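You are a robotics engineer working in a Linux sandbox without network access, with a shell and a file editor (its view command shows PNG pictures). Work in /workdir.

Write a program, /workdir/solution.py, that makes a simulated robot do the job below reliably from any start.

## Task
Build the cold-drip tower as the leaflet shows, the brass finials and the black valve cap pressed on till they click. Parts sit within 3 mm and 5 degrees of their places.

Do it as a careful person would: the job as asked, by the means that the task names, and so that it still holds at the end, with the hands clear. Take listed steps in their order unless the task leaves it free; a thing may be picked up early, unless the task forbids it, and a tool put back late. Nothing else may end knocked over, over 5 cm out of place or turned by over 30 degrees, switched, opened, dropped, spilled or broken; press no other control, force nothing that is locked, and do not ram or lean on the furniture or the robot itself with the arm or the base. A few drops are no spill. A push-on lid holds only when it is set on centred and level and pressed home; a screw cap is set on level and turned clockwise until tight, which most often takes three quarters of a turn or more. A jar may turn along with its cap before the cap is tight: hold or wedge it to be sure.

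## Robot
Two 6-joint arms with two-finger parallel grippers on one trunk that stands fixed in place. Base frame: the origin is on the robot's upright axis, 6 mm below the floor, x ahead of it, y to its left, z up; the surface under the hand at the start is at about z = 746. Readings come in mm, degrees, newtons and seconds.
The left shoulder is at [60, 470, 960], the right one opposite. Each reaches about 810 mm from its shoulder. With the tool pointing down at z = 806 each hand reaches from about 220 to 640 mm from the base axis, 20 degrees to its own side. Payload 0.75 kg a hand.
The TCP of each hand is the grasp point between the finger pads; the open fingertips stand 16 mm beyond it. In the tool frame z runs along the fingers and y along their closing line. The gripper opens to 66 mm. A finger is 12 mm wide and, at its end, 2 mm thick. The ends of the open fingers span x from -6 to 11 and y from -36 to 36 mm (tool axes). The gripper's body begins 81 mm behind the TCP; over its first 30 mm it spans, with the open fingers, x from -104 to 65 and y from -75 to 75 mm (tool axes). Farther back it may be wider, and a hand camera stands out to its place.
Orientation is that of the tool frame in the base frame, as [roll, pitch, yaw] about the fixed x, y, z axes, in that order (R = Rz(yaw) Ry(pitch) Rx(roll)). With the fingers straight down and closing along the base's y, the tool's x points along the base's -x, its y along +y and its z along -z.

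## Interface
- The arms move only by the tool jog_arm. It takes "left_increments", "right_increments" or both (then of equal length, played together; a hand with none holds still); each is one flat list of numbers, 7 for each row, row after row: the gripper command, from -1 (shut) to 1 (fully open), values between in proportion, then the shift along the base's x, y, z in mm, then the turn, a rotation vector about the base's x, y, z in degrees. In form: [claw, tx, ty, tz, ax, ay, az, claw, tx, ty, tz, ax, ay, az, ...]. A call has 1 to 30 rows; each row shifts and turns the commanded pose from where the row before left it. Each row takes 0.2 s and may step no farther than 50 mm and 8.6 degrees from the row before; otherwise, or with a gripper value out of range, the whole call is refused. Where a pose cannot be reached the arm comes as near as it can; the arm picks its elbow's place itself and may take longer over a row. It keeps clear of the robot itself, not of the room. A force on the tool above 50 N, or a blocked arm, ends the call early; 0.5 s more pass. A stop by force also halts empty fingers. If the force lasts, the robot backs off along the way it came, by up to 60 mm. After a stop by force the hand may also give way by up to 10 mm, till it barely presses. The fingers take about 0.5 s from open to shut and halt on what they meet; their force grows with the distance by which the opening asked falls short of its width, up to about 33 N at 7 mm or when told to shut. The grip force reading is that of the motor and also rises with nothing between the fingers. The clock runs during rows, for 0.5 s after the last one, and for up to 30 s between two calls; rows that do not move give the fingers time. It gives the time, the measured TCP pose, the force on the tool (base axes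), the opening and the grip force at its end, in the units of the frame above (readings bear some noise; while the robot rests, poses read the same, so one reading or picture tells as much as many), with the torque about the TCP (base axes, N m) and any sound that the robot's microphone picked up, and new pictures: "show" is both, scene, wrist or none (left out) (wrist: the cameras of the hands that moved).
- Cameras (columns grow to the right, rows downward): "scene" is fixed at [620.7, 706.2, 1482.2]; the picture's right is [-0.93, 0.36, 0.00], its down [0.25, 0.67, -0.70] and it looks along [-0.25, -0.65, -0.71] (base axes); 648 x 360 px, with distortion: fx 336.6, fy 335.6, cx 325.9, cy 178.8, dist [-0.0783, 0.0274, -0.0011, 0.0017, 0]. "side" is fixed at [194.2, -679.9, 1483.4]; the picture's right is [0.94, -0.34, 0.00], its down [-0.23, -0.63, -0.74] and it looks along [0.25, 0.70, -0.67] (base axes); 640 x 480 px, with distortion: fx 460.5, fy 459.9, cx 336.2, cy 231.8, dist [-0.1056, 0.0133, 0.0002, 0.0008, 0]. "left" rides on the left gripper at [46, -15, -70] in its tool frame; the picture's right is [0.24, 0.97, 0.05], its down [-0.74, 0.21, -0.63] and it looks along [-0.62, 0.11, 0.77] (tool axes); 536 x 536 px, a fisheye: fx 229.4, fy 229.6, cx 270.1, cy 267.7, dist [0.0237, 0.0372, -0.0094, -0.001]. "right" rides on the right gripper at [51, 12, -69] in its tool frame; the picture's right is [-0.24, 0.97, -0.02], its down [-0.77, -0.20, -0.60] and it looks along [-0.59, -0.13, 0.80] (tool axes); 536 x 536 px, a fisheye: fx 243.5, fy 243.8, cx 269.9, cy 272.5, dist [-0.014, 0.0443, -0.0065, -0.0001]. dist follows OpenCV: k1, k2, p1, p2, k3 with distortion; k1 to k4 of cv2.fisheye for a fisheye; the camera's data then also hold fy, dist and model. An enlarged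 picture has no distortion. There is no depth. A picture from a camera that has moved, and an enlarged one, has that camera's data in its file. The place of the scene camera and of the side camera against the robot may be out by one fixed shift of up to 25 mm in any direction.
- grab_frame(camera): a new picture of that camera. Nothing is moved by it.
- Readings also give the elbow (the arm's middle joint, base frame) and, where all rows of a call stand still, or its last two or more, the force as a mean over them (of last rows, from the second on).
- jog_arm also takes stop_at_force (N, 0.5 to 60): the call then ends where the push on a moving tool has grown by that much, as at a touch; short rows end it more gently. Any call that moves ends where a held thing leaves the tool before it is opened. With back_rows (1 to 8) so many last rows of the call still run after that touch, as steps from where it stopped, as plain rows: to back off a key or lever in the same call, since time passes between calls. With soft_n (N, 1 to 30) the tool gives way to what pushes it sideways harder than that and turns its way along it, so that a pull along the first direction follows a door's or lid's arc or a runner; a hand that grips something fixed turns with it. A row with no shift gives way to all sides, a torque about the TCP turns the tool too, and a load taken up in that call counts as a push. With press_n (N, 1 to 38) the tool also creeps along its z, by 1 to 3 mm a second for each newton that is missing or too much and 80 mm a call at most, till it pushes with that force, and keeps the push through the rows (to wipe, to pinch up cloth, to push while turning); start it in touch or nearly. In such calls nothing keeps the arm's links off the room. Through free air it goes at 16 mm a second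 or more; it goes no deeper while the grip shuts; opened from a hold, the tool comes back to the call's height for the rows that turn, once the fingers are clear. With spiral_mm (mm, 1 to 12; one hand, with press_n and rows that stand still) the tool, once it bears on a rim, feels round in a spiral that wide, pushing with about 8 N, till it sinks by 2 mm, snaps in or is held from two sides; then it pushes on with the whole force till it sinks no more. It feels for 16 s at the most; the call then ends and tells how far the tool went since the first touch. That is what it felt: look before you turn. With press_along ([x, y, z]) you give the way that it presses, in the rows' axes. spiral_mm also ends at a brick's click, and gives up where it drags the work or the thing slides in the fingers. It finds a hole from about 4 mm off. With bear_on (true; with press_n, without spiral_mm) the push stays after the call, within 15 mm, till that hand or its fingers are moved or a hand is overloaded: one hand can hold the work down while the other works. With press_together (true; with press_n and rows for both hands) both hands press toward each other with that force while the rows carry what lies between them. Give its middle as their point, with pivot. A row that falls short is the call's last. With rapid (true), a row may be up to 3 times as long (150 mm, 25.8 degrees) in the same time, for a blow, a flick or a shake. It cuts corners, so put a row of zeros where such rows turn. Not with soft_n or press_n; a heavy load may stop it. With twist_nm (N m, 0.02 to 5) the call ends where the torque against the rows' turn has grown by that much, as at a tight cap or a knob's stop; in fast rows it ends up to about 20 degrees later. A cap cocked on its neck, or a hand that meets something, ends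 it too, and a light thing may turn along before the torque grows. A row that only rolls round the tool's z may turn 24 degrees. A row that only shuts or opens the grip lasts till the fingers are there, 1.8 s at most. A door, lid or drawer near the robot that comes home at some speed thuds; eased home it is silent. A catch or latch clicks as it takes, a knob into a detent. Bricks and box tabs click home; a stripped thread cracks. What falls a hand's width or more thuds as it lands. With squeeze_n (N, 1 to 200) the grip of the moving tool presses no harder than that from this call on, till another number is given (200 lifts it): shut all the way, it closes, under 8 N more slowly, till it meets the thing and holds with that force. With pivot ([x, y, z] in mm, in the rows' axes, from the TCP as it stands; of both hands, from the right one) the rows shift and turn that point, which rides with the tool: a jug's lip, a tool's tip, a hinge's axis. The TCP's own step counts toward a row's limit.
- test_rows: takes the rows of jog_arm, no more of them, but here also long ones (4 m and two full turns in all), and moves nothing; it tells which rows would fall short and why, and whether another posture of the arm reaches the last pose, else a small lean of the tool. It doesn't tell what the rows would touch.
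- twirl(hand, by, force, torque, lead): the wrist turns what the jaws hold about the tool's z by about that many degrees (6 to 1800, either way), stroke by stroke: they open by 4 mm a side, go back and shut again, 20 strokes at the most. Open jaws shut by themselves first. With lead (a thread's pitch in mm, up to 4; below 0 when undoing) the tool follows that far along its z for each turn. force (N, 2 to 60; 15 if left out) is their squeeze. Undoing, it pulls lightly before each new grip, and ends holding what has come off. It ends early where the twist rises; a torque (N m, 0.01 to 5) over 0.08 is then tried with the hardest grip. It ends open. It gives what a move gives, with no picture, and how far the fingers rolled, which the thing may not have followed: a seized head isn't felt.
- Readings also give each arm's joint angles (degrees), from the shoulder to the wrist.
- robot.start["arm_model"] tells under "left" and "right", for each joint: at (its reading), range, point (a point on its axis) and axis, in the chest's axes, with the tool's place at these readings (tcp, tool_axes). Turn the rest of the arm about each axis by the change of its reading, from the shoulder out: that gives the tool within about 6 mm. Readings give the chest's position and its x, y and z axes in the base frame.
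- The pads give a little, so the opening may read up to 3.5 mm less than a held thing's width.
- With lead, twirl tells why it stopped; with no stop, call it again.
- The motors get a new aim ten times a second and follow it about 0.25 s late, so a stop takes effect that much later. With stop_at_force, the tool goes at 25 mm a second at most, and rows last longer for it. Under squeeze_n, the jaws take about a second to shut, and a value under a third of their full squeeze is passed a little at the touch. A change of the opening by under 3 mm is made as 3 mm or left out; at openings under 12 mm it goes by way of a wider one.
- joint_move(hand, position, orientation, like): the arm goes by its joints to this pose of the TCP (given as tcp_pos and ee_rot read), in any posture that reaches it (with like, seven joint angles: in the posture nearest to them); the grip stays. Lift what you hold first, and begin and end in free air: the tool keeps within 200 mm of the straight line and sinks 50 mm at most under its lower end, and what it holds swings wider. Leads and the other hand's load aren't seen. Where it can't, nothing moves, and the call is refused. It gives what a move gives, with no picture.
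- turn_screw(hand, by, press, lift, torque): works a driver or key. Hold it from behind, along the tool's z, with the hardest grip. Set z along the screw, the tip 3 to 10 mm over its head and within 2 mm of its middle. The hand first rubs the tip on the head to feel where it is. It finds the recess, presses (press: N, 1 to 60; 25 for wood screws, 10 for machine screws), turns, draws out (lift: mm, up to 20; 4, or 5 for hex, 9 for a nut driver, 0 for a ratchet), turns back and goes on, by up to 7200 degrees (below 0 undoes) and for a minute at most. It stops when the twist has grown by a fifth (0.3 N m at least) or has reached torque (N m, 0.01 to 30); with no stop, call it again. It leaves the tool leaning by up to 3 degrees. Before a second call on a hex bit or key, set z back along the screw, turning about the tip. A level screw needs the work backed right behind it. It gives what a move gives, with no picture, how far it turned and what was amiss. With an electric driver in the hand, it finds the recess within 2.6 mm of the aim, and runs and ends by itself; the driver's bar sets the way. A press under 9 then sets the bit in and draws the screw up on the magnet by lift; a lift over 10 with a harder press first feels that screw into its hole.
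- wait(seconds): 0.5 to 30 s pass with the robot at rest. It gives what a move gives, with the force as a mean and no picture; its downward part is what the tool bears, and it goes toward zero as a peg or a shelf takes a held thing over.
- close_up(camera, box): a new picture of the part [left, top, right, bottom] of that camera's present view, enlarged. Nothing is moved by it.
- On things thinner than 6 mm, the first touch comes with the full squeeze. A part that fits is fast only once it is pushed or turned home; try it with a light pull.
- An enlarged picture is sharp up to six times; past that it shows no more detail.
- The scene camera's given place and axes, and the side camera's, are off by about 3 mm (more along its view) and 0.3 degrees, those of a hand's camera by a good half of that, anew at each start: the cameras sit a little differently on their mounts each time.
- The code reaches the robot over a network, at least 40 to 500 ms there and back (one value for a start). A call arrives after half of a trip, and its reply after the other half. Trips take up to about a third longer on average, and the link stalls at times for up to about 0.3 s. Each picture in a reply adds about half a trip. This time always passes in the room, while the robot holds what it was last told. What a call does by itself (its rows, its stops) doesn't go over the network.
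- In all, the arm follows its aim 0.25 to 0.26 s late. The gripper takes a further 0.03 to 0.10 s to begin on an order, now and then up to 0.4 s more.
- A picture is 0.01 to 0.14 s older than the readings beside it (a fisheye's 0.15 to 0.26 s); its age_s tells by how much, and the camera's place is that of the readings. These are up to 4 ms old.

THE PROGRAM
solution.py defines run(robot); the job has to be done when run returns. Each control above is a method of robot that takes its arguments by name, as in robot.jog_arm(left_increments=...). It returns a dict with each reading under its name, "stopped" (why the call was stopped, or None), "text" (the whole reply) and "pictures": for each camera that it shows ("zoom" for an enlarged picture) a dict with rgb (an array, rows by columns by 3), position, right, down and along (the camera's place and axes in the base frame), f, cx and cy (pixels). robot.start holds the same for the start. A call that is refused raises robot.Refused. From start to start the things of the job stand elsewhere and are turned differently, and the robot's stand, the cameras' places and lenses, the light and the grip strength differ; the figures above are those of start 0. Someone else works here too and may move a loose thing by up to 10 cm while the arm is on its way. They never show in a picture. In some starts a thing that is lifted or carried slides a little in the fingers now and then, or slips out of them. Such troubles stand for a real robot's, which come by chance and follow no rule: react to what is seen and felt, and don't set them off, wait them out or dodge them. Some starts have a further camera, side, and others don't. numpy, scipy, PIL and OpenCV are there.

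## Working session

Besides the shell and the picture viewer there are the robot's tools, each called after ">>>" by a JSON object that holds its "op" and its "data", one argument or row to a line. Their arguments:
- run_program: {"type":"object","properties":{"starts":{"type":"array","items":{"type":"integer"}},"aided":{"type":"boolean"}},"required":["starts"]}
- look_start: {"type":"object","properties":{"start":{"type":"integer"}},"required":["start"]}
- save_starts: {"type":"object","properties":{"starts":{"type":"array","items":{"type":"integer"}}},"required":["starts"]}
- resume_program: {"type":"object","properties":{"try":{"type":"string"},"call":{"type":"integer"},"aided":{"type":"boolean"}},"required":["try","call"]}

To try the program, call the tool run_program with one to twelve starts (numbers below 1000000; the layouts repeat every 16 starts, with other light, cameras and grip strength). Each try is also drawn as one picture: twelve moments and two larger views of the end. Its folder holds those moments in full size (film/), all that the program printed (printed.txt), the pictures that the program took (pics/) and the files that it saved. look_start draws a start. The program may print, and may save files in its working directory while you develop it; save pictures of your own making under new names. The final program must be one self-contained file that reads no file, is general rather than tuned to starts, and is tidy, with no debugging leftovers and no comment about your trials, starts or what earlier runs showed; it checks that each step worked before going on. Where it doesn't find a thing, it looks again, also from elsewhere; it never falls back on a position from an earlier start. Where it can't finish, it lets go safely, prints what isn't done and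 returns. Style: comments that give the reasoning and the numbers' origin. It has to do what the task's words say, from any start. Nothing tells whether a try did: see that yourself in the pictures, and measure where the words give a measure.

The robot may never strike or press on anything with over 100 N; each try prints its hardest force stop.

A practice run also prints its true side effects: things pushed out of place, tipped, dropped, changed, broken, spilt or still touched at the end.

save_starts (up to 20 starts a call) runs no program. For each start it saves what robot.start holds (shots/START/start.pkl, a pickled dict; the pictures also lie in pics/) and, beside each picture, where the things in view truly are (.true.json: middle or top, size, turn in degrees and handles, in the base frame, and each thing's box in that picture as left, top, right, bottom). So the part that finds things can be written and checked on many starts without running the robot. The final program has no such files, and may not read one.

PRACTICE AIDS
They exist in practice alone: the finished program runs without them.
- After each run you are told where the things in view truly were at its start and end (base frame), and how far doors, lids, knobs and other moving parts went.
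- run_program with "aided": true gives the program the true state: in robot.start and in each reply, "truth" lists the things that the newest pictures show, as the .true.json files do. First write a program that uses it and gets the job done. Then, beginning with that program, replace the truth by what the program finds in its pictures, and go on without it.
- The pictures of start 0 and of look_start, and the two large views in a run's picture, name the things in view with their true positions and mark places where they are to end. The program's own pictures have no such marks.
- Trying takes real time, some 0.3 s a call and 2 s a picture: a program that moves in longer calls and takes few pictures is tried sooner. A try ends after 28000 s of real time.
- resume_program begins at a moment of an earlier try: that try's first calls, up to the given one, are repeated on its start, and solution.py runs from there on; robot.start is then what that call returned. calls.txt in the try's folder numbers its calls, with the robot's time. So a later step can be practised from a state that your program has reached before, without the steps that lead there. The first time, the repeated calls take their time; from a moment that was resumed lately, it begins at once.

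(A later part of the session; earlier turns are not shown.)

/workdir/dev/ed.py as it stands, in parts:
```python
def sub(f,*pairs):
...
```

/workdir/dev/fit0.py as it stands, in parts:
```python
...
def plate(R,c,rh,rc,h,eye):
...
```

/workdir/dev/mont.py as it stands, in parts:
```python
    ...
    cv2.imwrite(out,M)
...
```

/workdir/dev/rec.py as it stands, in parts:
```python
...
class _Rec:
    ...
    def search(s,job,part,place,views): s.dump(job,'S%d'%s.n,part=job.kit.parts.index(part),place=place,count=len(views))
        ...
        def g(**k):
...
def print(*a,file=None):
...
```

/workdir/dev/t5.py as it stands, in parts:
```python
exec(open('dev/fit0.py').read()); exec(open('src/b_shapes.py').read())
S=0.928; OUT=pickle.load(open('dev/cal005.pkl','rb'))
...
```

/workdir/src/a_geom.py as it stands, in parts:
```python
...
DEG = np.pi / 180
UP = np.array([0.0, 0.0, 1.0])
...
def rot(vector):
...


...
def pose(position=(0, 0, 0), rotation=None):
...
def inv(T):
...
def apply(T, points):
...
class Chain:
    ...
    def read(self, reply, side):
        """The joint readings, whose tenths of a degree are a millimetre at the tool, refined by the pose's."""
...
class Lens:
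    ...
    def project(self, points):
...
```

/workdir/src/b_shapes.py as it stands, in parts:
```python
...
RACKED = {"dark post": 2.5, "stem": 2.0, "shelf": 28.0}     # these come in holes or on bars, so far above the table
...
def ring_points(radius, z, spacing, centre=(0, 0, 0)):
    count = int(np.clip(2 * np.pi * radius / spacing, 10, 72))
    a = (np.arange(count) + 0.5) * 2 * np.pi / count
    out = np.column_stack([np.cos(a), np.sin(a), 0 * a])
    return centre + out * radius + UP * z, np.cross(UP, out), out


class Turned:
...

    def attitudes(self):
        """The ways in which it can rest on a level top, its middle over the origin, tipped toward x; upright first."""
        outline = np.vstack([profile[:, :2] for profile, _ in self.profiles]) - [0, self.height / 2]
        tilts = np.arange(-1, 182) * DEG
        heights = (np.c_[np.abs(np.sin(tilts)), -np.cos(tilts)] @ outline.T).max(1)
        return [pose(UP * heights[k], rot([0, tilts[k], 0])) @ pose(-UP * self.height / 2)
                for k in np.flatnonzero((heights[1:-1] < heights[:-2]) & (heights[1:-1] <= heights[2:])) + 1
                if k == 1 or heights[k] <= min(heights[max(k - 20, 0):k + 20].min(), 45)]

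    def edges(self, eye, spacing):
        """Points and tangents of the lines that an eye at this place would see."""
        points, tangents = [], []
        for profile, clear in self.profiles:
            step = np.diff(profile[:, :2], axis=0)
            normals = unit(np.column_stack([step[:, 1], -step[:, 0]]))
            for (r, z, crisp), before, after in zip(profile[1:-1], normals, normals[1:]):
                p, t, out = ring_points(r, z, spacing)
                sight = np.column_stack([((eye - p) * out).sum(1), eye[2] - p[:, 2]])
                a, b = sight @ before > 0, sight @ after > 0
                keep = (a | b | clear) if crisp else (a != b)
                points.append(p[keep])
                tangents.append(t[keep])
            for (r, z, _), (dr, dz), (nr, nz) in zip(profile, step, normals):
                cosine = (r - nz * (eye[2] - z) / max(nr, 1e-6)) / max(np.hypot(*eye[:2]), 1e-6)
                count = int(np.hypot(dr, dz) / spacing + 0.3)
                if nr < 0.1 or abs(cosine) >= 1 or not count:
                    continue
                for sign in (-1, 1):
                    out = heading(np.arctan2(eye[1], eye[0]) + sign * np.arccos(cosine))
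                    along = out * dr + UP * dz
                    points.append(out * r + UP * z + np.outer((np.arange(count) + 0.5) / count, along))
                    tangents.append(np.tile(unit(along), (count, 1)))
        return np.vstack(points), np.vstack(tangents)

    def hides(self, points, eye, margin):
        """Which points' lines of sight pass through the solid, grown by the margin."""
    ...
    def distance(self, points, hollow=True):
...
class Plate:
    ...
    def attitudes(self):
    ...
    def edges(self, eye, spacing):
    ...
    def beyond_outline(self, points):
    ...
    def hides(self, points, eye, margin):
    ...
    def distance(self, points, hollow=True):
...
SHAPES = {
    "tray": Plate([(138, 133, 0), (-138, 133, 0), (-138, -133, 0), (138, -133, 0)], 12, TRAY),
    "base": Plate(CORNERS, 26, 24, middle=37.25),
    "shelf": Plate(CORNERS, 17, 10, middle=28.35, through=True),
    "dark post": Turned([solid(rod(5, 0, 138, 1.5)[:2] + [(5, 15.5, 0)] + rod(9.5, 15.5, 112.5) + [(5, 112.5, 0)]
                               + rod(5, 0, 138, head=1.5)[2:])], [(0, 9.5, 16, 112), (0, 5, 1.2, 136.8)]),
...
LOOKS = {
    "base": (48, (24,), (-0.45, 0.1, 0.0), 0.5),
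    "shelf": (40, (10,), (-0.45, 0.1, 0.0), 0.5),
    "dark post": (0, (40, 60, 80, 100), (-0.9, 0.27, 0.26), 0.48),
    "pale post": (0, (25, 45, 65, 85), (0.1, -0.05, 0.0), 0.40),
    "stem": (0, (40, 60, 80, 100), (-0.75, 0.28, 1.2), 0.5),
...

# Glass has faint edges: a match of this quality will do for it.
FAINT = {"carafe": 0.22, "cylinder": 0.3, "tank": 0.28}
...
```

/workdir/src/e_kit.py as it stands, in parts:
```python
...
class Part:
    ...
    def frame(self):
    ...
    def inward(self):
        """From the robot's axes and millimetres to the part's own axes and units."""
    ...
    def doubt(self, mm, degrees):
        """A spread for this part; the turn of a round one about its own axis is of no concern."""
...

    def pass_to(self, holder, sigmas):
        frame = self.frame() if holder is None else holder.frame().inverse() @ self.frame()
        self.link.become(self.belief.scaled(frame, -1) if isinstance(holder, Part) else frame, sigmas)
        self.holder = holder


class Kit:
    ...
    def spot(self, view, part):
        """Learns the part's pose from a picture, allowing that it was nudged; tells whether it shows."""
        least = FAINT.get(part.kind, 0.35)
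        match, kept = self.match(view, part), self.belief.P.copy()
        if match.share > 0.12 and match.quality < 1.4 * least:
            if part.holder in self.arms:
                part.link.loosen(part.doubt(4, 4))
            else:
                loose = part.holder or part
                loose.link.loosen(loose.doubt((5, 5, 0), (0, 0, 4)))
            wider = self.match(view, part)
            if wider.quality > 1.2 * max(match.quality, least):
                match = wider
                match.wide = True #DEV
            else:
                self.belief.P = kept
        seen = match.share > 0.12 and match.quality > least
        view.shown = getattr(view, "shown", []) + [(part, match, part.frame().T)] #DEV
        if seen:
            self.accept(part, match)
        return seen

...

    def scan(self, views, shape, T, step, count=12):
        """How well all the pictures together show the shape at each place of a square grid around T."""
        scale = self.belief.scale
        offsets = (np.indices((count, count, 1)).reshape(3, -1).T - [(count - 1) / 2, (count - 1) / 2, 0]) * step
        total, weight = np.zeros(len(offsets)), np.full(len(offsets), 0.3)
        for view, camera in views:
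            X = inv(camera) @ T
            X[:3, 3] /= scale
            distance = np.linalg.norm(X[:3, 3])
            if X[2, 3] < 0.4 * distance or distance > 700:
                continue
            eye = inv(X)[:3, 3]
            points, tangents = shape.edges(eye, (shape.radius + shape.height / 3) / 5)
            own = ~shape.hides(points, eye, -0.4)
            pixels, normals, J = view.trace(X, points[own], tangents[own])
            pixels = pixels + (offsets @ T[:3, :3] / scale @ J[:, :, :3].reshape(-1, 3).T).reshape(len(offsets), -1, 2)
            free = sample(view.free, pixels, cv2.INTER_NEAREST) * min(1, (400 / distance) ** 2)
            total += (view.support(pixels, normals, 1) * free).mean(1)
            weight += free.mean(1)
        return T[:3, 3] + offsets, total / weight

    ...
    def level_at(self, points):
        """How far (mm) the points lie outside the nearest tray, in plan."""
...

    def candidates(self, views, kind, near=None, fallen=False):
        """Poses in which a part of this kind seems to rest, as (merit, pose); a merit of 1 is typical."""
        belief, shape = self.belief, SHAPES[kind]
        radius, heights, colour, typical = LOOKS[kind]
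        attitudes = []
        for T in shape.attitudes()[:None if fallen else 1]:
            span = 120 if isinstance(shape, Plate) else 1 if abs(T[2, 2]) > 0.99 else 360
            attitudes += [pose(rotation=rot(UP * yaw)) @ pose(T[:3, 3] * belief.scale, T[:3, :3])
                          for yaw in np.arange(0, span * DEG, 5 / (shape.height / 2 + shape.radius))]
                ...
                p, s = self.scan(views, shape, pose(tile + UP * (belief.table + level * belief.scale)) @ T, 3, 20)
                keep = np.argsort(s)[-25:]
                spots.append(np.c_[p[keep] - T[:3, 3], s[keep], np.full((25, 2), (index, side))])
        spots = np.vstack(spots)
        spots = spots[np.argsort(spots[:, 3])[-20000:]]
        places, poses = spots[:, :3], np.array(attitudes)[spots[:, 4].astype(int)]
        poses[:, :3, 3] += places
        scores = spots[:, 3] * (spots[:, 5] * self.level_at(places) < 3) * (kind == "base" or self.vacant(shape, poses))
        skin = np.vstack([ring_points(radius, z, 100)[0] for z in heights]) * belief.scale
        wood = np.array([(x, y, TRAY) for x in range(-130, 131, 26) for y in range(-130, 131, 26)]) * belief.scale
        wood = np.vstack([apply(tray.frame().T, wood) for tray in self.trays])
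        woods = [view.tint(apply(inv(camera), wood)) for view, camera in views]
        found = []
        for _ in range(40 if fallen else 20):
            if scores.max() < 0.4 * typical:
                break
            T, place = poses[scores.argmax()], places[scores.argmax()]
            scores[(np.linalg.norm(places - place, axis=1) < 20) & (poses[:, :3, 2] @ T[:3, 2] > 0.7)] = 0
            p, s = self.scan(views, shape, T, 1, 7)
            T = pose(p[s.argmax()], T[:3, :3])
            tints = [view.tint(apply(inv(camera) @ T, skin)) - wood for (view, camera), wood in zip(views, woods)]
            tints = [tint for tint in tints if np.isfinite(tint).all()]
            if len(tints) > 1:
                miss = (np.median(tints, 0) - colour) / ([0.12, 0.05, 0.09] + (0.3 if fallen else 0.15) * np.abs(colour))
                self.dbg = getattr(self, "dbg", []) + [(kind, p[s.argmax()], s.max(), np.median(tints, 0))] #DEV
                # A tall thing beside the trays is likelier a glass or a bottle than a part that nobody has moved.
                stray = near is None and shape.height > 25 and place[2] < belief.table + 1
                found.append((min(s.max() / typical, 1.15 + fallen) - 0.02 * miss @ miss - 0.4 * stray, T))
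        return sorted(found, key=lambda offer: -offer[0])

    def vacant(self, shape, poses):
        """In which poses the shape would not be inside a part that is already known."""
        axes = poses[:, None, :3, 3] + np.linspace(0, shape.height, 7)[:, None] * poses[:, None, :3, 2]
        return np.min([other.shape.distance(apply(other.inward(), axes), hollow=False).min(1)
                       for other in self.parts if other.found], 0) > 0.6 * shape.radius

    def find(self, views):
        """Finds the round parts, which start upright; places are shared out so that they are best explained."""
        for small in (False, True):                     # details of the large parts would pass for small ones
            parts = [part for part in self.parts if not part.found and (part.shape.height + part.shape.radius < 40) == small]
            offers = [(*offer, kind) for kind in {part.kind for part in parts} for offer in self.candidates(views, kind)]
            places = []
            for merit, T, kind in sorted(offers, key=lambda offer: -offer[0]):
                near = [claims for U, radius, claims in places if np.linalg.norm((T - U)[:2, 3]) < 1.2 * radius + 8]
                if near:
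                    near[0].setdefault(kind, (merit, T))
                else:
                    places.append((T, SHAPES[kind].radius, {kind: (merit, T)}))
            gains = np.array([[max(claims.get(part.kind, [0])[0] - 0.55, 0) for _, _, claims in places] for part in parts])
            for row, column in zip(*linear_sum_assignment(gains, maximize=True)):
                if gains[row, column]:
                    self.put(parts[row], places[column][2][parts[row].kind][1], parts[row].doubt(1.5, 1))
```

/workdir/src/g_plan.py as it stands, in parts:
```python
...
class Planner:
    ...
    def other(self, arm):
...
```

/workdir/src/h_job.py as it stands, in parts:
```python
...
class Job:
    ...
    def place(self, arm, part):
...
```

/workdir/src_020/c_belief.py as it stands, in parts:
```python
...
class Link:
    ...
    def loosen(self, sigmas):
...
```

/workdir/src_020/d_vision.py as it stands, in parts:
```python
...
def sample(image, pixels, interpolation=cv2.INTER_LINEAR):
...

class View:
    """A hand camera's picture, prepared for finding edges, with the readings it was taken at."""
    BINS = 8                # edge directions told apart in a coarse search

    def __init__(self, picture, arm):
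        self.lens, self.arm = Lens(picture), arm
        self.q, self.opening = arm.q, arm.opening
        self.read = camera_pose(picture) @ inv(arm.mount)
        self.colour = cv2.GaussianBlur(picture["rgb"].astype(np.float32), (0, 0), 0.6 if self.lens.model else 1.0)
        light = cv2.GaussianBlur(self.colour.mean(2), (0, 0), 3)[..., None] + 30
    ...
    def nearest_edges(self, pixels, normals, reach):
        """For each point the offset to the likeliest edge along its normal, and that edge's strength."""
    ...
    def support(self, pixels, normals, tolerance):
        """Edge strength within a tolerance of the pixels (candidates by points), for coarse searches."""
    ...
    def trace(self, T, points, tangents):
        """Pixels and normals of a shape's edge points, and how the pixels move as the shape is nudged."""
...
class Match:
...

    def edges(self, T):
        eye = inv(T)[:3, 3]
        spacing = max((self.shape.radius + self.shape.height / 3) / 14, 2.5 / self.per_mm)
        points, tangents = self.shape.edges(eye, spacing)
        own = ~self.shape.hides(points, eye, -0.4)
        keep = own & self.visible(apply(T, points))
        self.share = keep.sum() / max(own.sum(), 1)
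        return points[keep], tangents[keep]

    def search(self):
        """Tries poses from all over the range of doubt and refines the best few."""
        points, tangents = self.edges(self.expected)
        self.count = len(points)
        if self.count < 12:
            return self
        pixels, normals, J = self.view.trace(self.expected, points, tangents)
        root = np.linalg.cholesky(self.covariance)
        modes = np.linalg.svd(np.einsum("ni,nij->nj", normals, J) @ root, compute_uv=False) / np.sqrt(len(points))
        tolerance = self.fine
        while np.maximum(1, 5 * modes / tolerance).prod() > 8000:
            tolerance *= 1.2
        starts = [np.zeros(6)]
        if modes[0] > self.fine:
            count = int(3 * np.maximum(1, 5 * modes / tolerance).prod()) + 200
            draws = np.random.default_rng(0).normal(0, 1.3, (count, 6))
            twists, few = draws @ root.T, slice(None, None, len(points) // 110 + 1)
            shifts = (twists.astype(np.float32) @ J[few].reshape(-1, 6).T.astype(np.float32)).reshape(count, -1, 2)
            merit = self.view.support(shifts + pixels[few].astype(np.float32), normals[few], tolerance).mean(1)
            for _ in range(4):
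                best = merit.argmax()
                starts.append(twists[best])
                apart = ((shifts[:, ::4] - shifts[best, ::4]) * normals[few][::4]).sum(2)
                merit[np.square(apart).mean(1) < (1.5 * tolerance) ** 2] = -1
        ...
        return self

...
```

```bash
cd /workdir && tail -22 runs/021_start6/trace.txt | head -14 | cut -c1-100; grep -B8 "stem None" runs/021_start4/trace.txt | cut -c1-100;  grep -B8 "stem None" runs/021_start10/trace.txt | cut -c1-100; ls runs/021_start6/v039* runs/021_start4/v07[78]* runs/021_start10/v08[34]*
```

```text
   offer 0.94 [ 374.5 -105.5  755. ] [ 0.  0. -1.]
   #398 r dish q63 s100 u1 d3.6
   offer 0.91 [ 370.5 -106.5  736.1] [0. 0. 1.]
  found [ 372.3 -105.1  756.4] [ 0.  0. -1.]
dish None None cost inf inf
TROUBLE dish no hand can take it and put it in 398
e "solution.py", line 2099, in run
    job.build()
    ~~~~~~~~~^^
  File "solution.py", line 2091, in build
    self.step(part)
    ~~~~~~~~~^^^^^^
  File "solution.py", line 2078, in step
    return self.draw_base(part, attempt < 3) if part is self.kit.base else self.fit(part)
   offer 0.58 [632.3 164.2 762.5] [0.1 1.  0. ]
   #778 l stem q0 s0 u0 d0.0
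   offer 0.57 [638.  179.1 748.1] [-0.  1.  0.]
   #780 l stem q38 s100 u0 d1.7
   offer 0.53 [535.1 -18.3 746. ] [-0.6  0.8  0. ]
   #782 l stem q0 s0 u0 d0.0
   offer 0.53 [638.  197.1 748.1] [-0.  1.  0.]
  found [630.  294.3 761.6] [ 0.1 -1.  -0.1]
stem None None cost inf inf
   offer 0.78 [476.8 152.1 741.4] [0.9 0.5 0. ]
   #840 l stem q87 s100 u4 d6.1
   offer 0.74 [491.8 164.1 756.4] [0.9 0.5 0. ]
   #842 l stem q69 s100 u12 d10.6
   offer 0.70 [770.6 175.  739.3] [-0.1 -1.   0. ]
   #844 l stem q62 s100 u6 d7.5
   offer 0.68 [759.1  12.9 739.3] [0.1 1.  0. ]
  found [608.6 221.1 749.1] [-0.9 -0.4  0. ]
stem None None cost inf inf
runs/021_start10/v0834.jpg
runs/021_start10/v0836.jpg
runs/021_start10/v0838.jpg
runs/021_start10/v0840.jpg
runs/021_start10/v0842.jpg
runs/021_start10/v0844.jpg
runs/021_start4/v0772.jpg
runs/021_start4/v0774.jpg
runs/021_start4/v0776.jpg
runs/021_start4/v0778.jpg
runs/021_start4/v0780.jpg
runs/021_start4/v0782.jpg
runs/021_start6/v0397.jpg
runs/021_start6/v0398.jpg
```

```bash
cd /workdir && python3 dev/mont.py out/m.png 3 0.8 runs/021_start6/v0397.jpg runs/021_start6/v0398.jpg runs/021_start4/v0772.jpg runs/021_start10/v0834.jpg runs/021_start10/v0840.jpg runs/021_start10/v0842.jpg
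```

```text
(no output)
```

View /workdir/out/m.png

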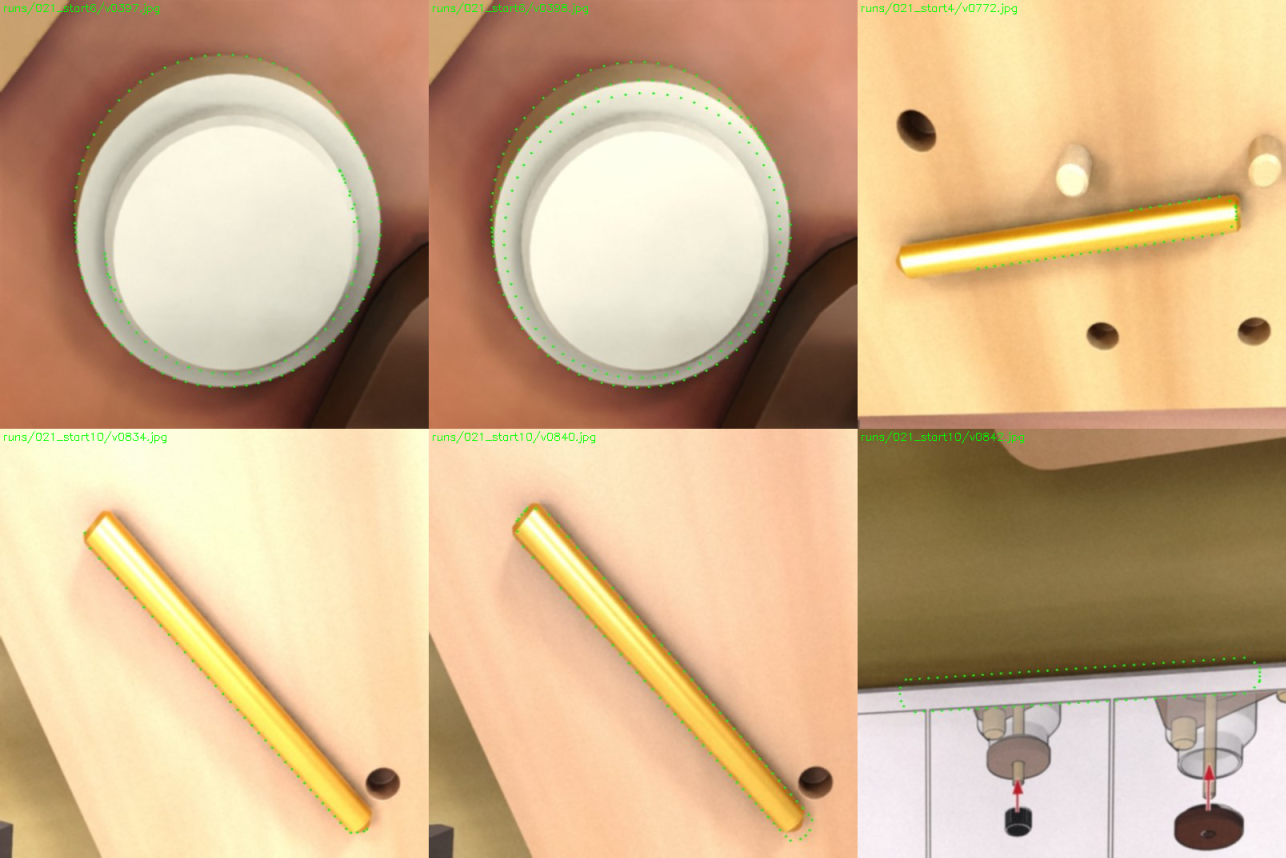

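```bash
cd /workdir && cat > dev/qs.py <<'E'
# quality of pick looks / in-hand looks by kind
import re,glob,sys,collections,numpy as np
A=collections.defaultdict(list);B=collections.defaultdict(list)
for f in [f for p in sys.argv[1:] for f in glob.glob('/workdir/runs/%s*/trace.txt'%p)]:
    L=open(f).read().split('\n')
    for i,l in enumerate(L):
        if l.startswith('  opening') and 'at grasp' in L[i-1]:
            for D,js in((A,(i-2,i-3)),(B,(i+1,))):
                for j in js:
                    m=re.search(r'(\w+) q(\d+) s(\d+)',L[j])
                    if m: D[m[1]].append((int(m[2]),int(m[3])))
for k in A:
    a,b=np.array(A[k]),np.array(B[k]); print(k,len(b),'pick q',np.sort(a[:,0])[:4],int(np.median(a[:,0])),'s',a[:,1].min(),'| hand q',np.sort(b[:,0])[:4],int(np.median(b[:,0])),'s',b[:,1].min())
E
python3 dev/qs.py 020 021
```

```text
cara 16 pick q [32 35 36 41] 56 s 95 | hand q [37 51 51 51] 53 s 85Traceback (most recent call last):
  File "/workdir/dev/qs.py", line 13, in <module>
    a,b=np.array(A[k]),np.array(B[k]); print(k,len(b),'pick q',np.sort(a[:,0])[:4],int(np.median(a[:,0])),'s',a[:,1].min(),'| hand q',np.sort(b[:,0])[:4],int(np.median(b[:,0])),'s',b[:,1].min())
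                                                                                                                                              ~^^^^^
IndexError: too many indices for array: array is 1-dimensional, but 2 were indexed
```

```bash
cd /workdir && sed -i 's/(B,(i+1,))/(B,(i+1,i+2))/; s/^for k in A:/for k in [k for k in A if B[k]]:/' dev/qs.py && python3 dev/qs.py 020 021; sed -n 20,60p runs/021_start7/trace.txt | cut -c1-120
```

```text
cara 17 pick q [32 35 36 41] 56 s 95 | hand q [37 45 51 51] 53 s 85
dark 39 pick q [50 61 61 62] 75 s 41 | hand q [22 74 75 76] 81 s 42
shel 97 pick q [55 62 64 68] 75 s 81 | hand q [ 0  0  0 40] 69 s 0
cyli 10 pick q [46 47 66 68] 72 s 99 | hand q [59 67 68 69] 70 s 96
siev 11 pick q [56 62 76 76] 79 s 82 | hand q [72 76 77 78] 79 s 83
dish 11 pick q [83 85 86 86] 90 s 100 | hand q [76 79 81 82] 83 s 90
pale 26 pick q [55 56 56 59] 71 s 100 | hand q [53 58 64 65] 70 s 58
fini 24 pick q [53 54 74 75] 81 s 70 | hand q [78 79 80 81] 85 s 53
tank 9 pick q [36 46 48 48] 50 s 98 | hand q [46 46 49 49] 49 s 91
stem 7 pick q [79 83 84 86] 88 s 84 | hand q [83 85 87 89] 89 s 69
lid 5 pick q [49 72 77 80] 77 s 100 | hand q [78 81 84 86] 84 s 82
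cap 3 pick q [77 78 79 82] 78 s 100 | hand q [83 83 86] 83 s 63
  opening 43.2 of 44.8
   #73 r cara q59 s87 u0 d1.4
   #78 r base q64 s87 u1 d1.0, cara q56 s87 u0 d0.2
   #79 l base q72 s100 u2 d2.9, cara q49 s70 u3 d0.7
  miss [-0.8 -0.4 28.6] tilt [-0.2 -0.3]
   #81 r base q63 s87 u0 d0.4, cara q66 s87 u0 d0.3
   #82 l base q66 s93 u1 d0.2, cara q65 s72 u3 d0.2
  near [-0.3 -0.1  1.6]
  down 0 [0.3 0.3 1.1] [-0.7  1.1  1.2]
  down 0 [0.3 0.3 1.1] [ 0.4 -0.2  1.1]
  in [0.8 0.9 0.4] [ 0.3 -1.   7.2]
   #91 l base q66 s92 u0 d0.2, cara q66 s82 u0 d0.7
   #92 r base q63 s84 u0 d0.3, cara q61 s87 u3 d0.4
  left at [ 0.4  0.7  0.3 -0.  -0.2  0. ]
== step 2 call 92
dark post left lean 15 cost 0.9 inf
   #96 l dark q71 s100 u0 d1.4
   #99 l dark q66 s97 u3 d2.9W
  at grasp [ 0.2 -0.3  0.9]
  opening 16.9 of 18.3
   #105 l dark q75 s77 u1 d2.0
   #112 l base q57 s33 u3 d3.0, dark q82 s78 u0 d0.1
   #113 r base q63 s45 u2 d2.2, dark q80 s51 u17 d1.4
  miss [ 0.8  1.  28.1] tilt [-0.2 -0.1]
   #115 l base q56 s30 u4 d0.7, dark q76 s78 u0 d0.5
   #116 r base q67 s42 u1 d0.2, dark q78 s54 u5 d0.6
  near [-0.8  1.  -0. ]
  near [ 0.1 -0.8  2.8]
  down 11 [-0.1 -0.2 -0.1] [-0.2 -0.2  1.3]
  down 5 [ 0.3 -0.5  1.4] [-4.2  5.2  0.7]
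  down 0 [ 1.1 -1.6  1.9] [ 1.4 -2.5  7.1]
  in [ 1.2 -1.6  1.8] [0.4 1.  5.9]
   #129 l base q69 s17 u4 d1.0, dark q82 s91 u0 d0.7
   #130 r base q64 s29 u1 d0.5, dark q84 s80 u0 d0.7
  left at [ 0.5 -0.   0.2  0.  -0.   0. ]
== step 3 call 130
dark post left lean 25 cost 1.1 inf
   #132 l dark q77 s97 u1 d2.4
   #135 l dark q77 s97 u4 d2.4W
  at grasp [ 1.6 -0.4  2. ]
  opening 16.9 of 18.3
```

```bash
cd /workdir && cp -r src src_021 && python3 - <<'E'
import sys; sys.path.insert(0,'dev')
from ed import sub
sub('src/b_shapes.py',
('    def attitudes(self):\n        """The ways','    def edges(self, eye, spacing):\n        """Points and'),
'''    def resting(self, tilt):
        """Its pose on a level top with its middle over the origin, tipped toward x by so many degrees."""
        outline = np.vstack([profile[:, :2] for profile, _ in self.profiles]) - [0, self.height / 2]
        height = (outline @ [np.sin(tilt * DEG), -np.cos(tilt * DEG)]).max()
        return pose(UP * height, rot([0, tilt * DEG, 0])) @ pose(-UP * self.height / 2)

''',
'''    def attitudes(self):
        return [pose()]''','''    def resting(self, tilt):
        return pose()''',
"count = int(np.clip(2 * np.pi * radius / spacing, 10, 72))","count = max(int(2 * np.pi * radius / spacing), 10)",
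'''# Glass has faint edges''','''# The angles from upright at which a fallen part can rest, if not just upright, on its side and upside down.
TILTS = {"base": (0,), "shelf": (0,), "dark post": (0, 90), "pale post": (0, 90), "stem": (0, 90), "sieve": (0, 108),
         "cylinder": (0, 95, 180)}

# Glass has faint edges''')
sub('src/d_vision.py',
'''class View:
''','''def shares(pixels, cell):
    """Weights by which points that crowd in the picture, as on a rim seen edge on, count as one."""
    _, cells, counts = np.unique(pixels // cell @ [1, 4096], return_inverse=True, return_counts=True)
    return 1 / counts[cells]


class View:
''',
'''    def edges(self, T):
        eye = inv(T)[:3, 3]
        spacing = max((self.shape.radius + self.shape.height / 3) / 14, 2.5 / self.per_mm)
''','''    def edges(self, T, detail=14):
        eye = inv(T)[:3, 3]
        spacing = max((self.shape.radius + self.shape.height / 3) / detail, 2.5 / self.per_mm)
''',
'''    def search(self):
''','''    def evidence(self):
        """The length of edge (in cells of 5 pixels) that the match explains, and the length that it calls for."""
        points, tangents = self.edges(self.T, 100)
        if self.count < 12 or not len(points):
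            return np.zeros(2)
        pixels, normals, _ = self.view.trace(self.T, points, tangents)
        offsets, strength = self.view.nearest_edges(pixels, normals, 1.5 * self.fine)
        weights = shares(pixels, 5)
        return np.array([weights @ (strength * np.exp(-0.5 * (offsets / (1.5 * self.fine)) ** 2)), weights.sum()])

    def search(self):
''')
sub('src/e_kit.py',
'''    def pass_to(self''','''    def slid(self, mm, degrees, rest=0.5):
        """A spread for a shift and a turn on the level, whichever way up it lies; rest is for all else."""
        up = np.minimum(np.abs(self.frame().T[2, :3]), 1)
        return self.doubt(rest + mm * np.sqrt(1 - up ** 2), rest + degrees * up)

    def pass_to(self''',
"loose.link.loosen(loose.doubt((5, 5, 0), (0, 0, 4)))","loose.link.loosen(loose.slid(5, 4, 0))",
'''    def scan(self, views''','''    def posed(self, views):
        """The pictures with their cameras' poses, and with masks of what no known thing accounts for."""
        posed = [(view, view.camera().T, view.free.copy()) for view in views]
        for (view, camera, free), part in product(posed, [part for part in self.parts + self.trays if part.found]):
            X = part.inward() @ camera
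            points = part.shape.edges(X[:3, 3], 2)[0]
            if isinstance(part.shape, Plate):           # something may lie on it, so only its edges are masked
                foot, out = part.shape.outline(2)
                points = np.vstack([points, foot[((X[:3, 3] - foot) * out).sum(1) > 0]])
            pixels = view.lens.project(apply(np.linalg.inv(X), points)).round().astype(np.int32)
            if not isinstance(part.shape, Plate):
                cv2.fillConvexPoly(free, cv2.convexHull(pixels), 0)
            cv2.polylines(free, pixels[:, None], True, 0, 4)
        return posed

    def scan(self, views''',
"        for view, camera in views:\n            X = inv(camera) @ T","        for view, camera, free in views:\n            X = inv(camera) @ T",
('            points, tangents = shape.edges(eye, (shape.radius','        return T[:3, 3] + offsets'),
'''            points, tangents = shape.edges(eye, spacing)
            own = ~shape.hides(points, eye, -0.4)
            pixels, normals, J = view.trace(X, points[own], tangents[own])
            weights = shares(pixels, 0.7 * spacing * view.lens.f[0] / distance)
            weights *= min(1, (400 / distance) ** 2) / weights.sum()
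            pixels = pixels + (offsets @ T[:3, :3] / scale @ J[:, :, :3].reshape(-1, 3).T).reshape(len(offsets), -1, 2)
            counted = sample(free, pixels, cv2.INTER_NEAREST)
            total += view.support(pixels, normals, 1) * counted @ weights
            weight += counted @ weights
''',
'''        scale = self.belief.scale
        offsets =''','''        scale, spacing = self.belief.scale, (shape.radius + shape.height / 3) / 5
        offsets =''',
('    def candidates(self','        skin = np.vstack([ring_points'),
'''    def decks(self, kind, fallen):
        """What a part may rest on (None is the table), with its level and its possible tilts there."""
        table, scale = self.belief.table, self.belief.scale
        tilts = TILTS.get(kind, (0, 90, 180)) if fallen else (0,)
        plates = [part for part in self.parts if fallen and part.found and isinstance(part.shape, Plate)]
        plates += self.trays * (fallen or kind not in RACKED)
        return ([(None, table, tilts)] + [(tray, table + RACKED[kind] * scale, (0,)) for tray in self.trays if kind in RACKED]
                + [(plate, plate.frame().T[2, 3] + plate.shape.height * scale, tilts) for plate in plates])

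    def spots(self, views, kind, tiles, fallen):
        """The better poses for a part within 60 mm squares around the given points, and their scores."""
        shape, scale, spots = SHAPES[kind], self.belief.scale, []
        for deck, level, tilts in self.decks(kind, fallen):
            def overhang(points):
                return deck.shape.beyond_outline(apply(deck.inward(), points)) if deck else -self.level_at(points)

            poses, scores, near = [pose()], [0.0], tiles[overhang(tiles + UP * level) < 35] + UP * level
            for tilt in tilts:
                T, span = shape.resting(tilt), 120 if isinstance(shape, Plate) else 360 if tilt % 180 else 1
                for tile, yaw in product(near, np.arange(0, span * DEG, 5 / (shape.height / 2 + shape.radius))):
                    U = pose(tile, rot(UP * yaw)) @ pose(T[:3, 3] * scale, T[:3, :3])
                    p, s = self.scan(views, shape, U, 3, 20)
                    peaks = np.flatnonzero(s == cv2.dilate(s.reshape(20, 20), np.ones((5, 5))).ravel())
                    peaks = peaks[np.argsort(s[peaks])[-4:]]
                    poses += [pose(place, U[:3, :3]) for place in p[peaks]]
                    scores += list(s[peaks])
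            poses = np.array(poses)
            axes = poses[:, None, :3, 3] + np.linspace(0, shape.height * scale, 7)[:, None] * poses[:, None, :3, 2]
            gaps = [other.shape.distance(apply(other.inward(), axes), hollow=False).min(1) for other in self.parts
                    if other.found and other is not deck and kind != "base"]
            vacant = np.all(np.array(gaps) > min(0.6 * shape.radius, 12), 0)
            spots.append((poses, np.array(scores) * (overhang(axes[:, 3]) < 3) * vacant))
        return map(np.concatenate, zip(*spots))

    def candidates(self, views, kind, near=None):
        """Poses in which a part of this kind seems to rest, as (merit, pose); a merit of 1 is typical.

        It is looked for standing on or beside the trays, or, near a given point, in any way that it may have fallen.
        """
        belief, shape, fallen = self.belief, SHAPES[kind], near is not None
        radius, heights, colour, typical = LOOKS[kind]
        tiles = np.array([(x, y, 0) for x in range(200, 850, 60) for y in range(-750, 751, 60)])
        tiles = tiles[np.hypot(*(tiles - near).T[:2]) < 200 if fallen else self.level_at(tiles) < 130]
        poses, scores = self.spots(views, kind, tiles, fallen)
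''',
"for view, camera in views]\n        found","for view, camera, _ in views]\n        found",
'''            T, place = poses[scores.argmax()], places[scores.argmax()]
            scores[(np.linalg.norm(places - place, axis=1) < 20)''','''            T = poses[scores.argmax()]
            scores[(np.linalg.norm((poses - T)[:, :3, 3], axis=1) < 20)''',
"for (view, camera), wood in","for (view, camera, _), wood in",
"stray = near is None and shape.height > 25 and place[2] < belief.table + 1","stray = not fallen and shape.height > 25 and T[2, 3] < belief.table + 1",
('    def vacant(self','    def find(self'),'')
E
cat >> dev/t50.py <<'E'
    t=time.time(); K=job.kit; K.dbg=[]; O=K.candidates(K.posed(views),part.kind,d['place']); s=job.belief.scale
    for m,T in O[:int(sys.argv[2])]:
        c=apply(T,UP*part.shape.height*s/2); e=min([np.linalg.norm(c-x['centre']) for x in tr]+[999]); g=[x for x in K.dbg if (x[1]==T[:3,3]).all()][0]
        print('     %.2f e%d'%(m,e),(c-UP*job.belief.table).round(),'t%d'%(np.arccos(T[2,2]*.99999)/DEG),'s%.2f'%g[2],'%.2f %.2f %.2f'%tuple(g[3]),'%.0fs'%(time.time()-t))
E
(timeout 570 python3 dev/t50.py '021_start[18]*/stateS*' 3 > out/a.txt 2>&1 &  timeout 570 python3 dev/t50.py '021_start[45679]/stateS*' 3 > out/b.txt 2>&1; wait); cat out/a.txt out/b.txt | sed 's/array//g;s/021_start//;s/  */ /g' | cut -c1-110
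```

```text
1/stateS252 cylinder 3 at [ 441. -310.] [(([633., -10., 28.]), 95)]
 0.27 e506 [ 280. -372. 65.] t94 s0.15 -0.16 0.01 -0.13 18s
 0.23 e254 [ 630. -264. 29.] t94 s0.19 0.34 -0.18 -0.35 18s
1/stateS258 cylinder 3 at [ 413. -339.] [(([633., -10., 28.]), 95)]
 0.40 e582 [ 230. -430. 29.] t94 s0.22 -0.04 0.06 -0.12 19s
 0.39 e576 [ 230. -422. 29.] t94 s0.21 -0.05 0.06 -0.12 19s
 0.33 e487 [ 230. -284. 29.] t94 s0.17 -0.01 0.03 -0.16 19s
1/stateS272 cylinder 6 at [390. -11.] [(([633., -10., 28.]), 95)]
1/stateS279 cylinder 3 at [496. 215.] [(([633., -10., 28.]), 95)]
 0.49 e346 [420. 262. 44.] t94 s0.25 0.12 -0.01 -0.05 18s
 0.49 e354 [416. 270. 44.] t94 s0.24 0.05 -0.00 -0.04 18s
 0.41 e345 [424. 266. 44.] t94 s0.21 0.08 -0.01 -0.05 18s
10/stateS227 shelf 3 at [481. 314.] [(([488., 327., 39.]), 0)]
 0.85 e18 [472. 320. 35.] t0 s0.48 -0.24 0.01 -0.16 13s
 0.43 e19 [478. 334. 23.] t0 s0.24 -0.35 0.06 -0.12 13s
10/stateS288 cylinder 6 at [ 499. -154.] [(([ 484., -151., 57.]), 0)]
 0.87 e7 [ 490. -148. 55.] t0 s0.38 -0.02 -0.14 -0.23 48s
 0.51 e10 [ 492. -146. 55.] t179 s0.23 0.08 -0.14 -0.21 48s
 0.49 e11 [ 488. -144. 51.] t94 s0.22 0.05 -0.14 -0.22 48s
10/stateS421 pale post 3 at [643. 249.] [(([587., 172., 82.]), 0)]
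 0.78 e7 [584. 180. 80.] t0 s0.31 0.07 -0.06 -0.03 15s
 0.63 e212 [784. 136. 10.] t90 s0.38 0.19 -0.18 -0.30 15s
 0.63 e216 [788. 206. 10.] t90 s0.28 -0.09 -0.12 -0.09 15s
10/stateS489 pale post 3 at [604. 420.] [(([608., 411., 81.]), 0)]
 1.12 e9 [602. 418. 80.] t0 s0.46 0.18 -0.08 -0.06 14s
 0.63 e198 [448. 306. 28.] t90 s0.27 -0.07 0.02 -0.02 14s
 0.60 e175 [484. 298. 28.] t90 s0.27 -0.08 0.03 0.03 14s
10/stateS63 base 6 at [500. -1.] [(([448., -18., 15.]), 0)]
 0.81 e13 [434. -20. 13.] t0 s0.43 -0.18 0.05 -0.09 18s
10/stateS676 finial 6 at [424. 112.] []
 0.89 e999 [454. 138. 29.] t0 s0.45 -0.83 0.30 0.87 11s
 0.67 e999 [454. 136. 29.] t90 s0.36 -0.64 0.17 0.47 11s
 0.61 e999 [454. 138. 29.] t90 s0.38 -0.20 0.01 0.51 11s
10/stateS832 stem 3 at [673. 223.] [(([551., 186., 24.]), 90)]
 0.82 e7 [548. 194. 23.] t90 s0.60 0.04 -0.13 0.24 9s
 0.82 e224 [766. 126. 5.] t90 s0.51 -0.62 -0.05 0.31 9s
 0.82 e239 [762. 74. 5.] t90 s0.50 -0.66 -0.04 0.35 9s
11/stateS119 carafe 6 at [454. 17.] [(([480., -9., 67.]), 0)]
 0.85 e4 [482. -10. 64.] t0 s0.25 -0.00 -0.19 -0.32 34s
 0.62 e37 [502. -10. 37.] t90 s0.19 -0.01 -0.20 -0.31 34s
 0.61 e36 [498. -20. 37.] t90 s0.18 -0.03 -0.17 -0.30 34s
11/stateS94 carafe 6 at [452. 18.] [(([480., -9., 67.]), 0)]
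 0.88 e4 [482. -10. 64.] t0 s0.26 -0.00 -0.18 -0.31 34s
 0.69 e34 [486. -26. 37.] t90 s0.20 0.04 -0.19 -0.32 34s
 0.65 e245 [236. 6. 37.] t90 s0.20 0.41 -0.22 -0.31 34s
14/stateS125 dark post 3 at [594. 344.] [(([612., 381., 74.]), 0), (([550., 317., 27.]), 90), (([592., 270., 7
 0.78 e19 [538. 332. 26.] t90 s0.45 -0.42 0.03 -0.02 18s
 0.72 e12 [548. 330. 26.] t90 s0.39 -0.62 0.11 0.01 18s
 0.65 e118 [632. 178. 10.] t90 s0.34 -0.42 0.13 0.19 18s
14/stateS197 dark post 3 at [556. 204.] [(([612., 381., 74.]), 0), (([459., -31., 79.]), 0), (([470., 214., 27
 0.85 e16 [464. 230. 26.] t90 s0.42 -0.58 0.19 0.12 19s
 0.81 e19 [464. 232. 26.] t90 s0.39 -0.81 0.23 0.17 19s
 0.78 e40 [450. 250. 26.] t90 s0.38 -0.78 0.22 0.18 19s
14/stateS248 dark post 3 at [600. 400.] [(([406., 73., 79.]), 0), (([459., -31., 79.]), 0), (([470., 214., 27.
 0.58 e303 [722. 384. 10.] t90 s0.31 -0.36 0.13 0.19 18s
 0.58 e307 [722. 390. 10.] t90 s0.31 -0.37 0.12 0.20 18s
 0.57 e407 [732. 526. 10.] t90 s0.31 -0.35 0.11 0.17 18s
14/stateS317 base 3 at [402. 17.] [(([448., 12., 14.]), 0)]
 0.40 e191 [306. 140. 12.] t0 s0.22 -0.53 0.04 -0.10 9s
 0.39 e24 [432. 30. 12.] t0 s0.22 -0.58 0.02 -0.11 9s
 0.37 e139 [566. 86. 12.] t0 s0.21 -0.26 0.10 0.10 9s
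14/stateS327 base 3 at [402. 17.] [(([448., 12., 14.]), 0)]
 0.38 e148 [568. 100. 12.] t0 s0.21 -0.30 0.09 0.09 10s
 0.37 e23 [432. 30. 12.] t0 s0.24 -0.59 0.00 -0.16 10s
 0.36 e128 [566. 64. 12.] t0 s0.20 -0.31 0.09 0.11 10s
14/stateS335 base 3 at [ 424. -256.] [(([448., 12., 14.]), 0)]
 0.31 e333 [ 610. -280. 12.] t0 s0.19 -0.12 -0.02 -0.01 13s
 0.26 e335 [ 330. -302. 29.] t0 s0.21 -0.15 -0.04 -0.16 13s
14/stateS358 base 3 at [467. 307.] [(([448., 12., 14.]), 0)]
 0.41 e152 [438. 164. 29.] t0 s0.21 -0.42 0.05 -0.03 11s
 0.40 e139 [450. 152. 12.] t0 s0.21 -0.63 0.10 -0.02 11s
 0.40 e182 [556. 158. 29.] t0 s0.21 -0.20 0.08 0.02 11s
8/stateS122 carafe 6 at [353. 72.] [(([470., 110., 36.]), 90)]
 1.03 e8 [478. 108. 36.] t90 s0.29 0.20 -0.14 -0.35 32s
 0.73 e244 [ 352. -104. 51.] t90 s0.22 0.36 -0.11 -0.39 32s
 0.70 e248 [ 366. -114. 51.] t90 s0.20 0.20 -0.02 -0.12 32s
8/stateS148 carafe 6 at [ 433. -183.] [(([470., 110., 36.]), 90)]
 0.65 e299 [234. -74. 36.] t90 s0.20 -0.08 -0.03 -0.09 37s
 0.64 e259 [ 354. -122. 51.] t90 s0.18 0.18 -0.11 -0.28 37s
 0.61 e238 [ 364. -104. 51.] t90 s0.18 0.28 -0.15 -0.38 37s
8/stateS96 carafe 6 at [438. -3.] [(([470., 110., 36.]), 90)]
 1.01 e8 [478. 108. 36.] t90 s0.29 0.09 -0.14 -0.32 31s
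 0.81 e321 [ 334. -182. 51.] t90 s0.30 -0.24 0.10 -0.02 31s
 0.71 e251 [ 372. -120. 51.] t90 s0.21 0.14 -0.02 -0.07 31s
4/stateS355 dish 6 at [ 377. -171.] [(([ 380., -247., 27.]), 0)]
 1.08 e3 [ 382. -244. 26.] t0 s0.62 0.49 -0.23 -0.45 18s
 0.92 e5 [ 386. -248. 26.] t179 s0.53 0.50 -0.24 -0.46 18s
 0.52 e27 [ 364. -236. 46.] t90 s0.30 0.45 -0.22 -0.44 18s
4/stateS382 dish 3 at [ 384. -247.] [(([ 385., -235., 27.]), 0)]
 1.06 e3 [ 388. -234. 26.] t0 s0.61 0.46 -0.23 -0.38 10s
 0.94 e7 [ 392. -232. 26.] t179 s0.54 0.46 -0.24 -0.39 10s
 0.51 e26 [ 384. -254. 46.] t90 s0.30 0.47 -0.23 -0.38 10s
4/stateS532 shelf 3 at [ 409. -360.] [(([ 412., -348., 35.]), 0)]
 1.10 e16 [ 424. -360. 34.] t0 s0.56 -0.33 0.07 -0.09 10s
 0.41 e41 [ 442. -378. 34.] t0 s0.21 -0.39 0.08 -0.04 10s
 -0.23 e178 [ 240. -316. 5.] t0 s0.21 -0.31 -0.20 -0.38 10s
4/stateS770 stem 3 at [653. 122.] [(([633., 234., 23.]), 90)]
 0.87 e4 [634. 238. 22.] t90 s0.54 -0.19 -0.03 0.44 8s
 0.65 e5 [632. 240. 22.] t90 s0.55 0.26 -0.10 0.08 8s
 0.61 e21 [636. 256. 22.] t90 s0.38 -0.36 0.03 0.48 8s
5/stateS353 sieve 3 at [591. 157.] [(([572., 165., 47.]), 0)]
 1.46 e3 [572. 168. 45.] t0 s0.61 0.26 -0.21 -0.45 13s
 0.73 e20 [584. 172. 31.] t107 s0.31 0.30 -0.21 -0.44 13s
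 0.72 e18 [576. 158. 31.] t107 s0.30 0.24 -0.20 -0.42 13s
5/stateS421 dish 6 at [ 372. -151.] [(([ 355., -159., 27.]), 0)]
 1.02 e2 [ 356. -158. 25.] t0 s0.58 0.49 -0.22 -0.45 24s
 0.94 e5 [ 360. -158. 25.] t179 s0.54 0.49 -0.22 -0.45 24s
 0.43 e17 [ 352. -142. 29.] t90 s0.25 0.41 -0.21 -0.44 24s
5/stateS442 dish 6 at [ 357. -157.] [(([ 386., -242., 27.]), 0)]
 1.06 e3 [ 388. -240. 25.] t0 s0.60 0.45 -0.21 -0.43 21s
 0.93 e5 [ 392. -244. 25.] t179 s0.53 0.45 -0.21 -0.43 21s
 0.56 e28 [ 378. -222. 46.] t90 s0.32 0.42 -0.20 -0.43 21s
5/stateS532 pale post 3 at [477. 292.] [(([477., 287., 77.]), 0)]
 0.91 e1 [478. 288. 76.] t0 s0.37 0.02 -0.02 -0.02 13s
 0.71 e178 [306. 292. 26.] t90 s0.30 0.04 -0.02 -0.11 13s
 0.67 e176 [308. 286. 26.] t90 s0.30 -0.14 0.00 -0.06 13s
5/stateS784 finial 6 at [455. 124.] []
 0.89 e999 [464. 126. 28.] t0 s0.49 -1.13 0.34 1.38 11s
 0.78 e999 [464. 126. 27.] t90 s0.39 -0.79 0.23 0.86 11s
 0.70 e999 [462. 126. 27.] t90 s0.41 -0.28 -0.00 0.72 11s
5/stateS85 carafe 3 at [ 569. -175.] [(([ 533., -157., 58.]), 0)]
 1.25 e210 [ 736. -106. 37.] t90 s0.35 0.05 -0.11 -0.24 14s
 1.07 e229 [754. -96. 37.] t90 s0.31 0.36 -0.18 -0.31 14s
 0.96 e5 [ 536. -154. 56.] t0 s0.27 0.09 -0.10 -0.17 14s
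5/stateS865 tank 3 at [ 581. -274.] [(([ 557., -379., 55.]), 90)]
 1.13 e5 [ 562. -378. 55.] t90 s0.37 0.13 -0.15 -0.23 28s
 0.75 e298 [ 706. -122. 38.] t90 s0.26 0.26 -0.18 -0.32 28s
 0.58 e201 [ 758. -372. 38.] t90 s0.23 -0.05 0.09 -0.15 28s
5/stateS947 stem 6 at [398. -2.] [(([407., -10., 289.]), 31)]
 0.63 e312 [ 386. -138. 5.] t90 s0.39 -0.87 0.16 0.03 27s
 0.62 e312 [ 408. -138. 5.] t90 s0.38 -0.89 0.17 0.05 27s
 0.61 e349 [302. 164. 5.] t90 s0.40 -0.44 0.07 0.11 27s
6/stateS328 sieve 6 at [553. 85.] [(([583., 121., 49.]), 0)]
 1.17 e9 [580. 130. 46.] t0 s0.50 0.17 -0.20 -0.42 31s
 0.52 e21 [592. 132. 32.] t107 s0.22 0.16 -0.19 -0.41 31s
 0.51 e188 [766. 86. 15.] t107 s0.27 0.13 0.02 -0.20 31s
6/stateS395 dish 6 at [ 362. -152.] []
 0.95 e999 [ 370. -108. 9.] t0 s0.55 0.52 -0.24 -0.44 23s
 0.94 e999 [ 372. -108. 9.] t179 s0.54 0.53 -0.24 -0.44 23s
 0.50 e999 [ 364. -114. 30.] t90 s0.29 0.53 -0.24 -0.44 23s
6/stateS69 base 6 at [406. -1.] [(([471., -48., 15.]), 0)]
 0.96 e23 [452. -34. 13.] t0 s0.49 -0.35 0.15 -0.04 15s
7/stateS430 pale post 3 at [510. 310.] [(([493., 320., 72.]), 0)]
 0.78 e5 [496. 316. 72.] t0 s0.32 -0.03 -0.02 0.04 14s
 0.69 e175 [638. 246. 9.] t90 s0.35 -0.36 -0.05 0.03 14s
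 0.68 e189 [654. 240. 9.] t90 s0.38 0.17 -0.16 -0.30 14s
7/stateS596 finial 6 at [421. 142.] []
 0.82 e999 [420. 142. 26.] t0 s0.42 -0.92 0.33 1.03 12s
 0.57 e999 [422. 142. 26.] t90 s0.33 -0.31 0.08 0.48 12s
 0.55 e999 [418. 142. 26.] t90 s0.32 -0.34 0.04 0.60 12s
7/stateS714 tank 3 at [ 605. -310.] [(([ 551., -308., 52.]), 90)]
 1.12 e5 [ 552. -314. 52.] t90 s0.36 0.06 -0.14 -0.24 33s
 0.42 e259 [ 808. -346. 37.] t90 s0.26 -0.22 0.21 -0.07 33s
 0.11 e241 [ 766. -418. 37.] t90 s0.22 -0.40 0.25 -0.11 33s
9/stateS151 carafe 6 at [593. -22.] [(([556., -81., 122.]), 0)]
 0.96 e254 [716. 96. 35.] t90 s0.28 0.42 -0.13 -0.31 40s
 0.95 e260 [706. 114. 35.] t90 s0.28 0.41 -0.15 -0.36 40s
 0.94 e259 [714. 106. 38.] t0 s0.28 0.46 -0.15 -0.34 40s
9/stateS69 base 6 at [488. 85.] [(([528., 129., 13.]), 0)]
 1.06 e15 [516. 118. 12.] t0 s0.54 -0.34 0.15 -0.01 19s
 0.42 e59 [574. 90. 12.] t0 s0.23 -0.20 0.14 0.08 19s
 0.35 e87 [548. 214. 12.] t0 s0.21 -0.18 0.15 0.13 19s
```

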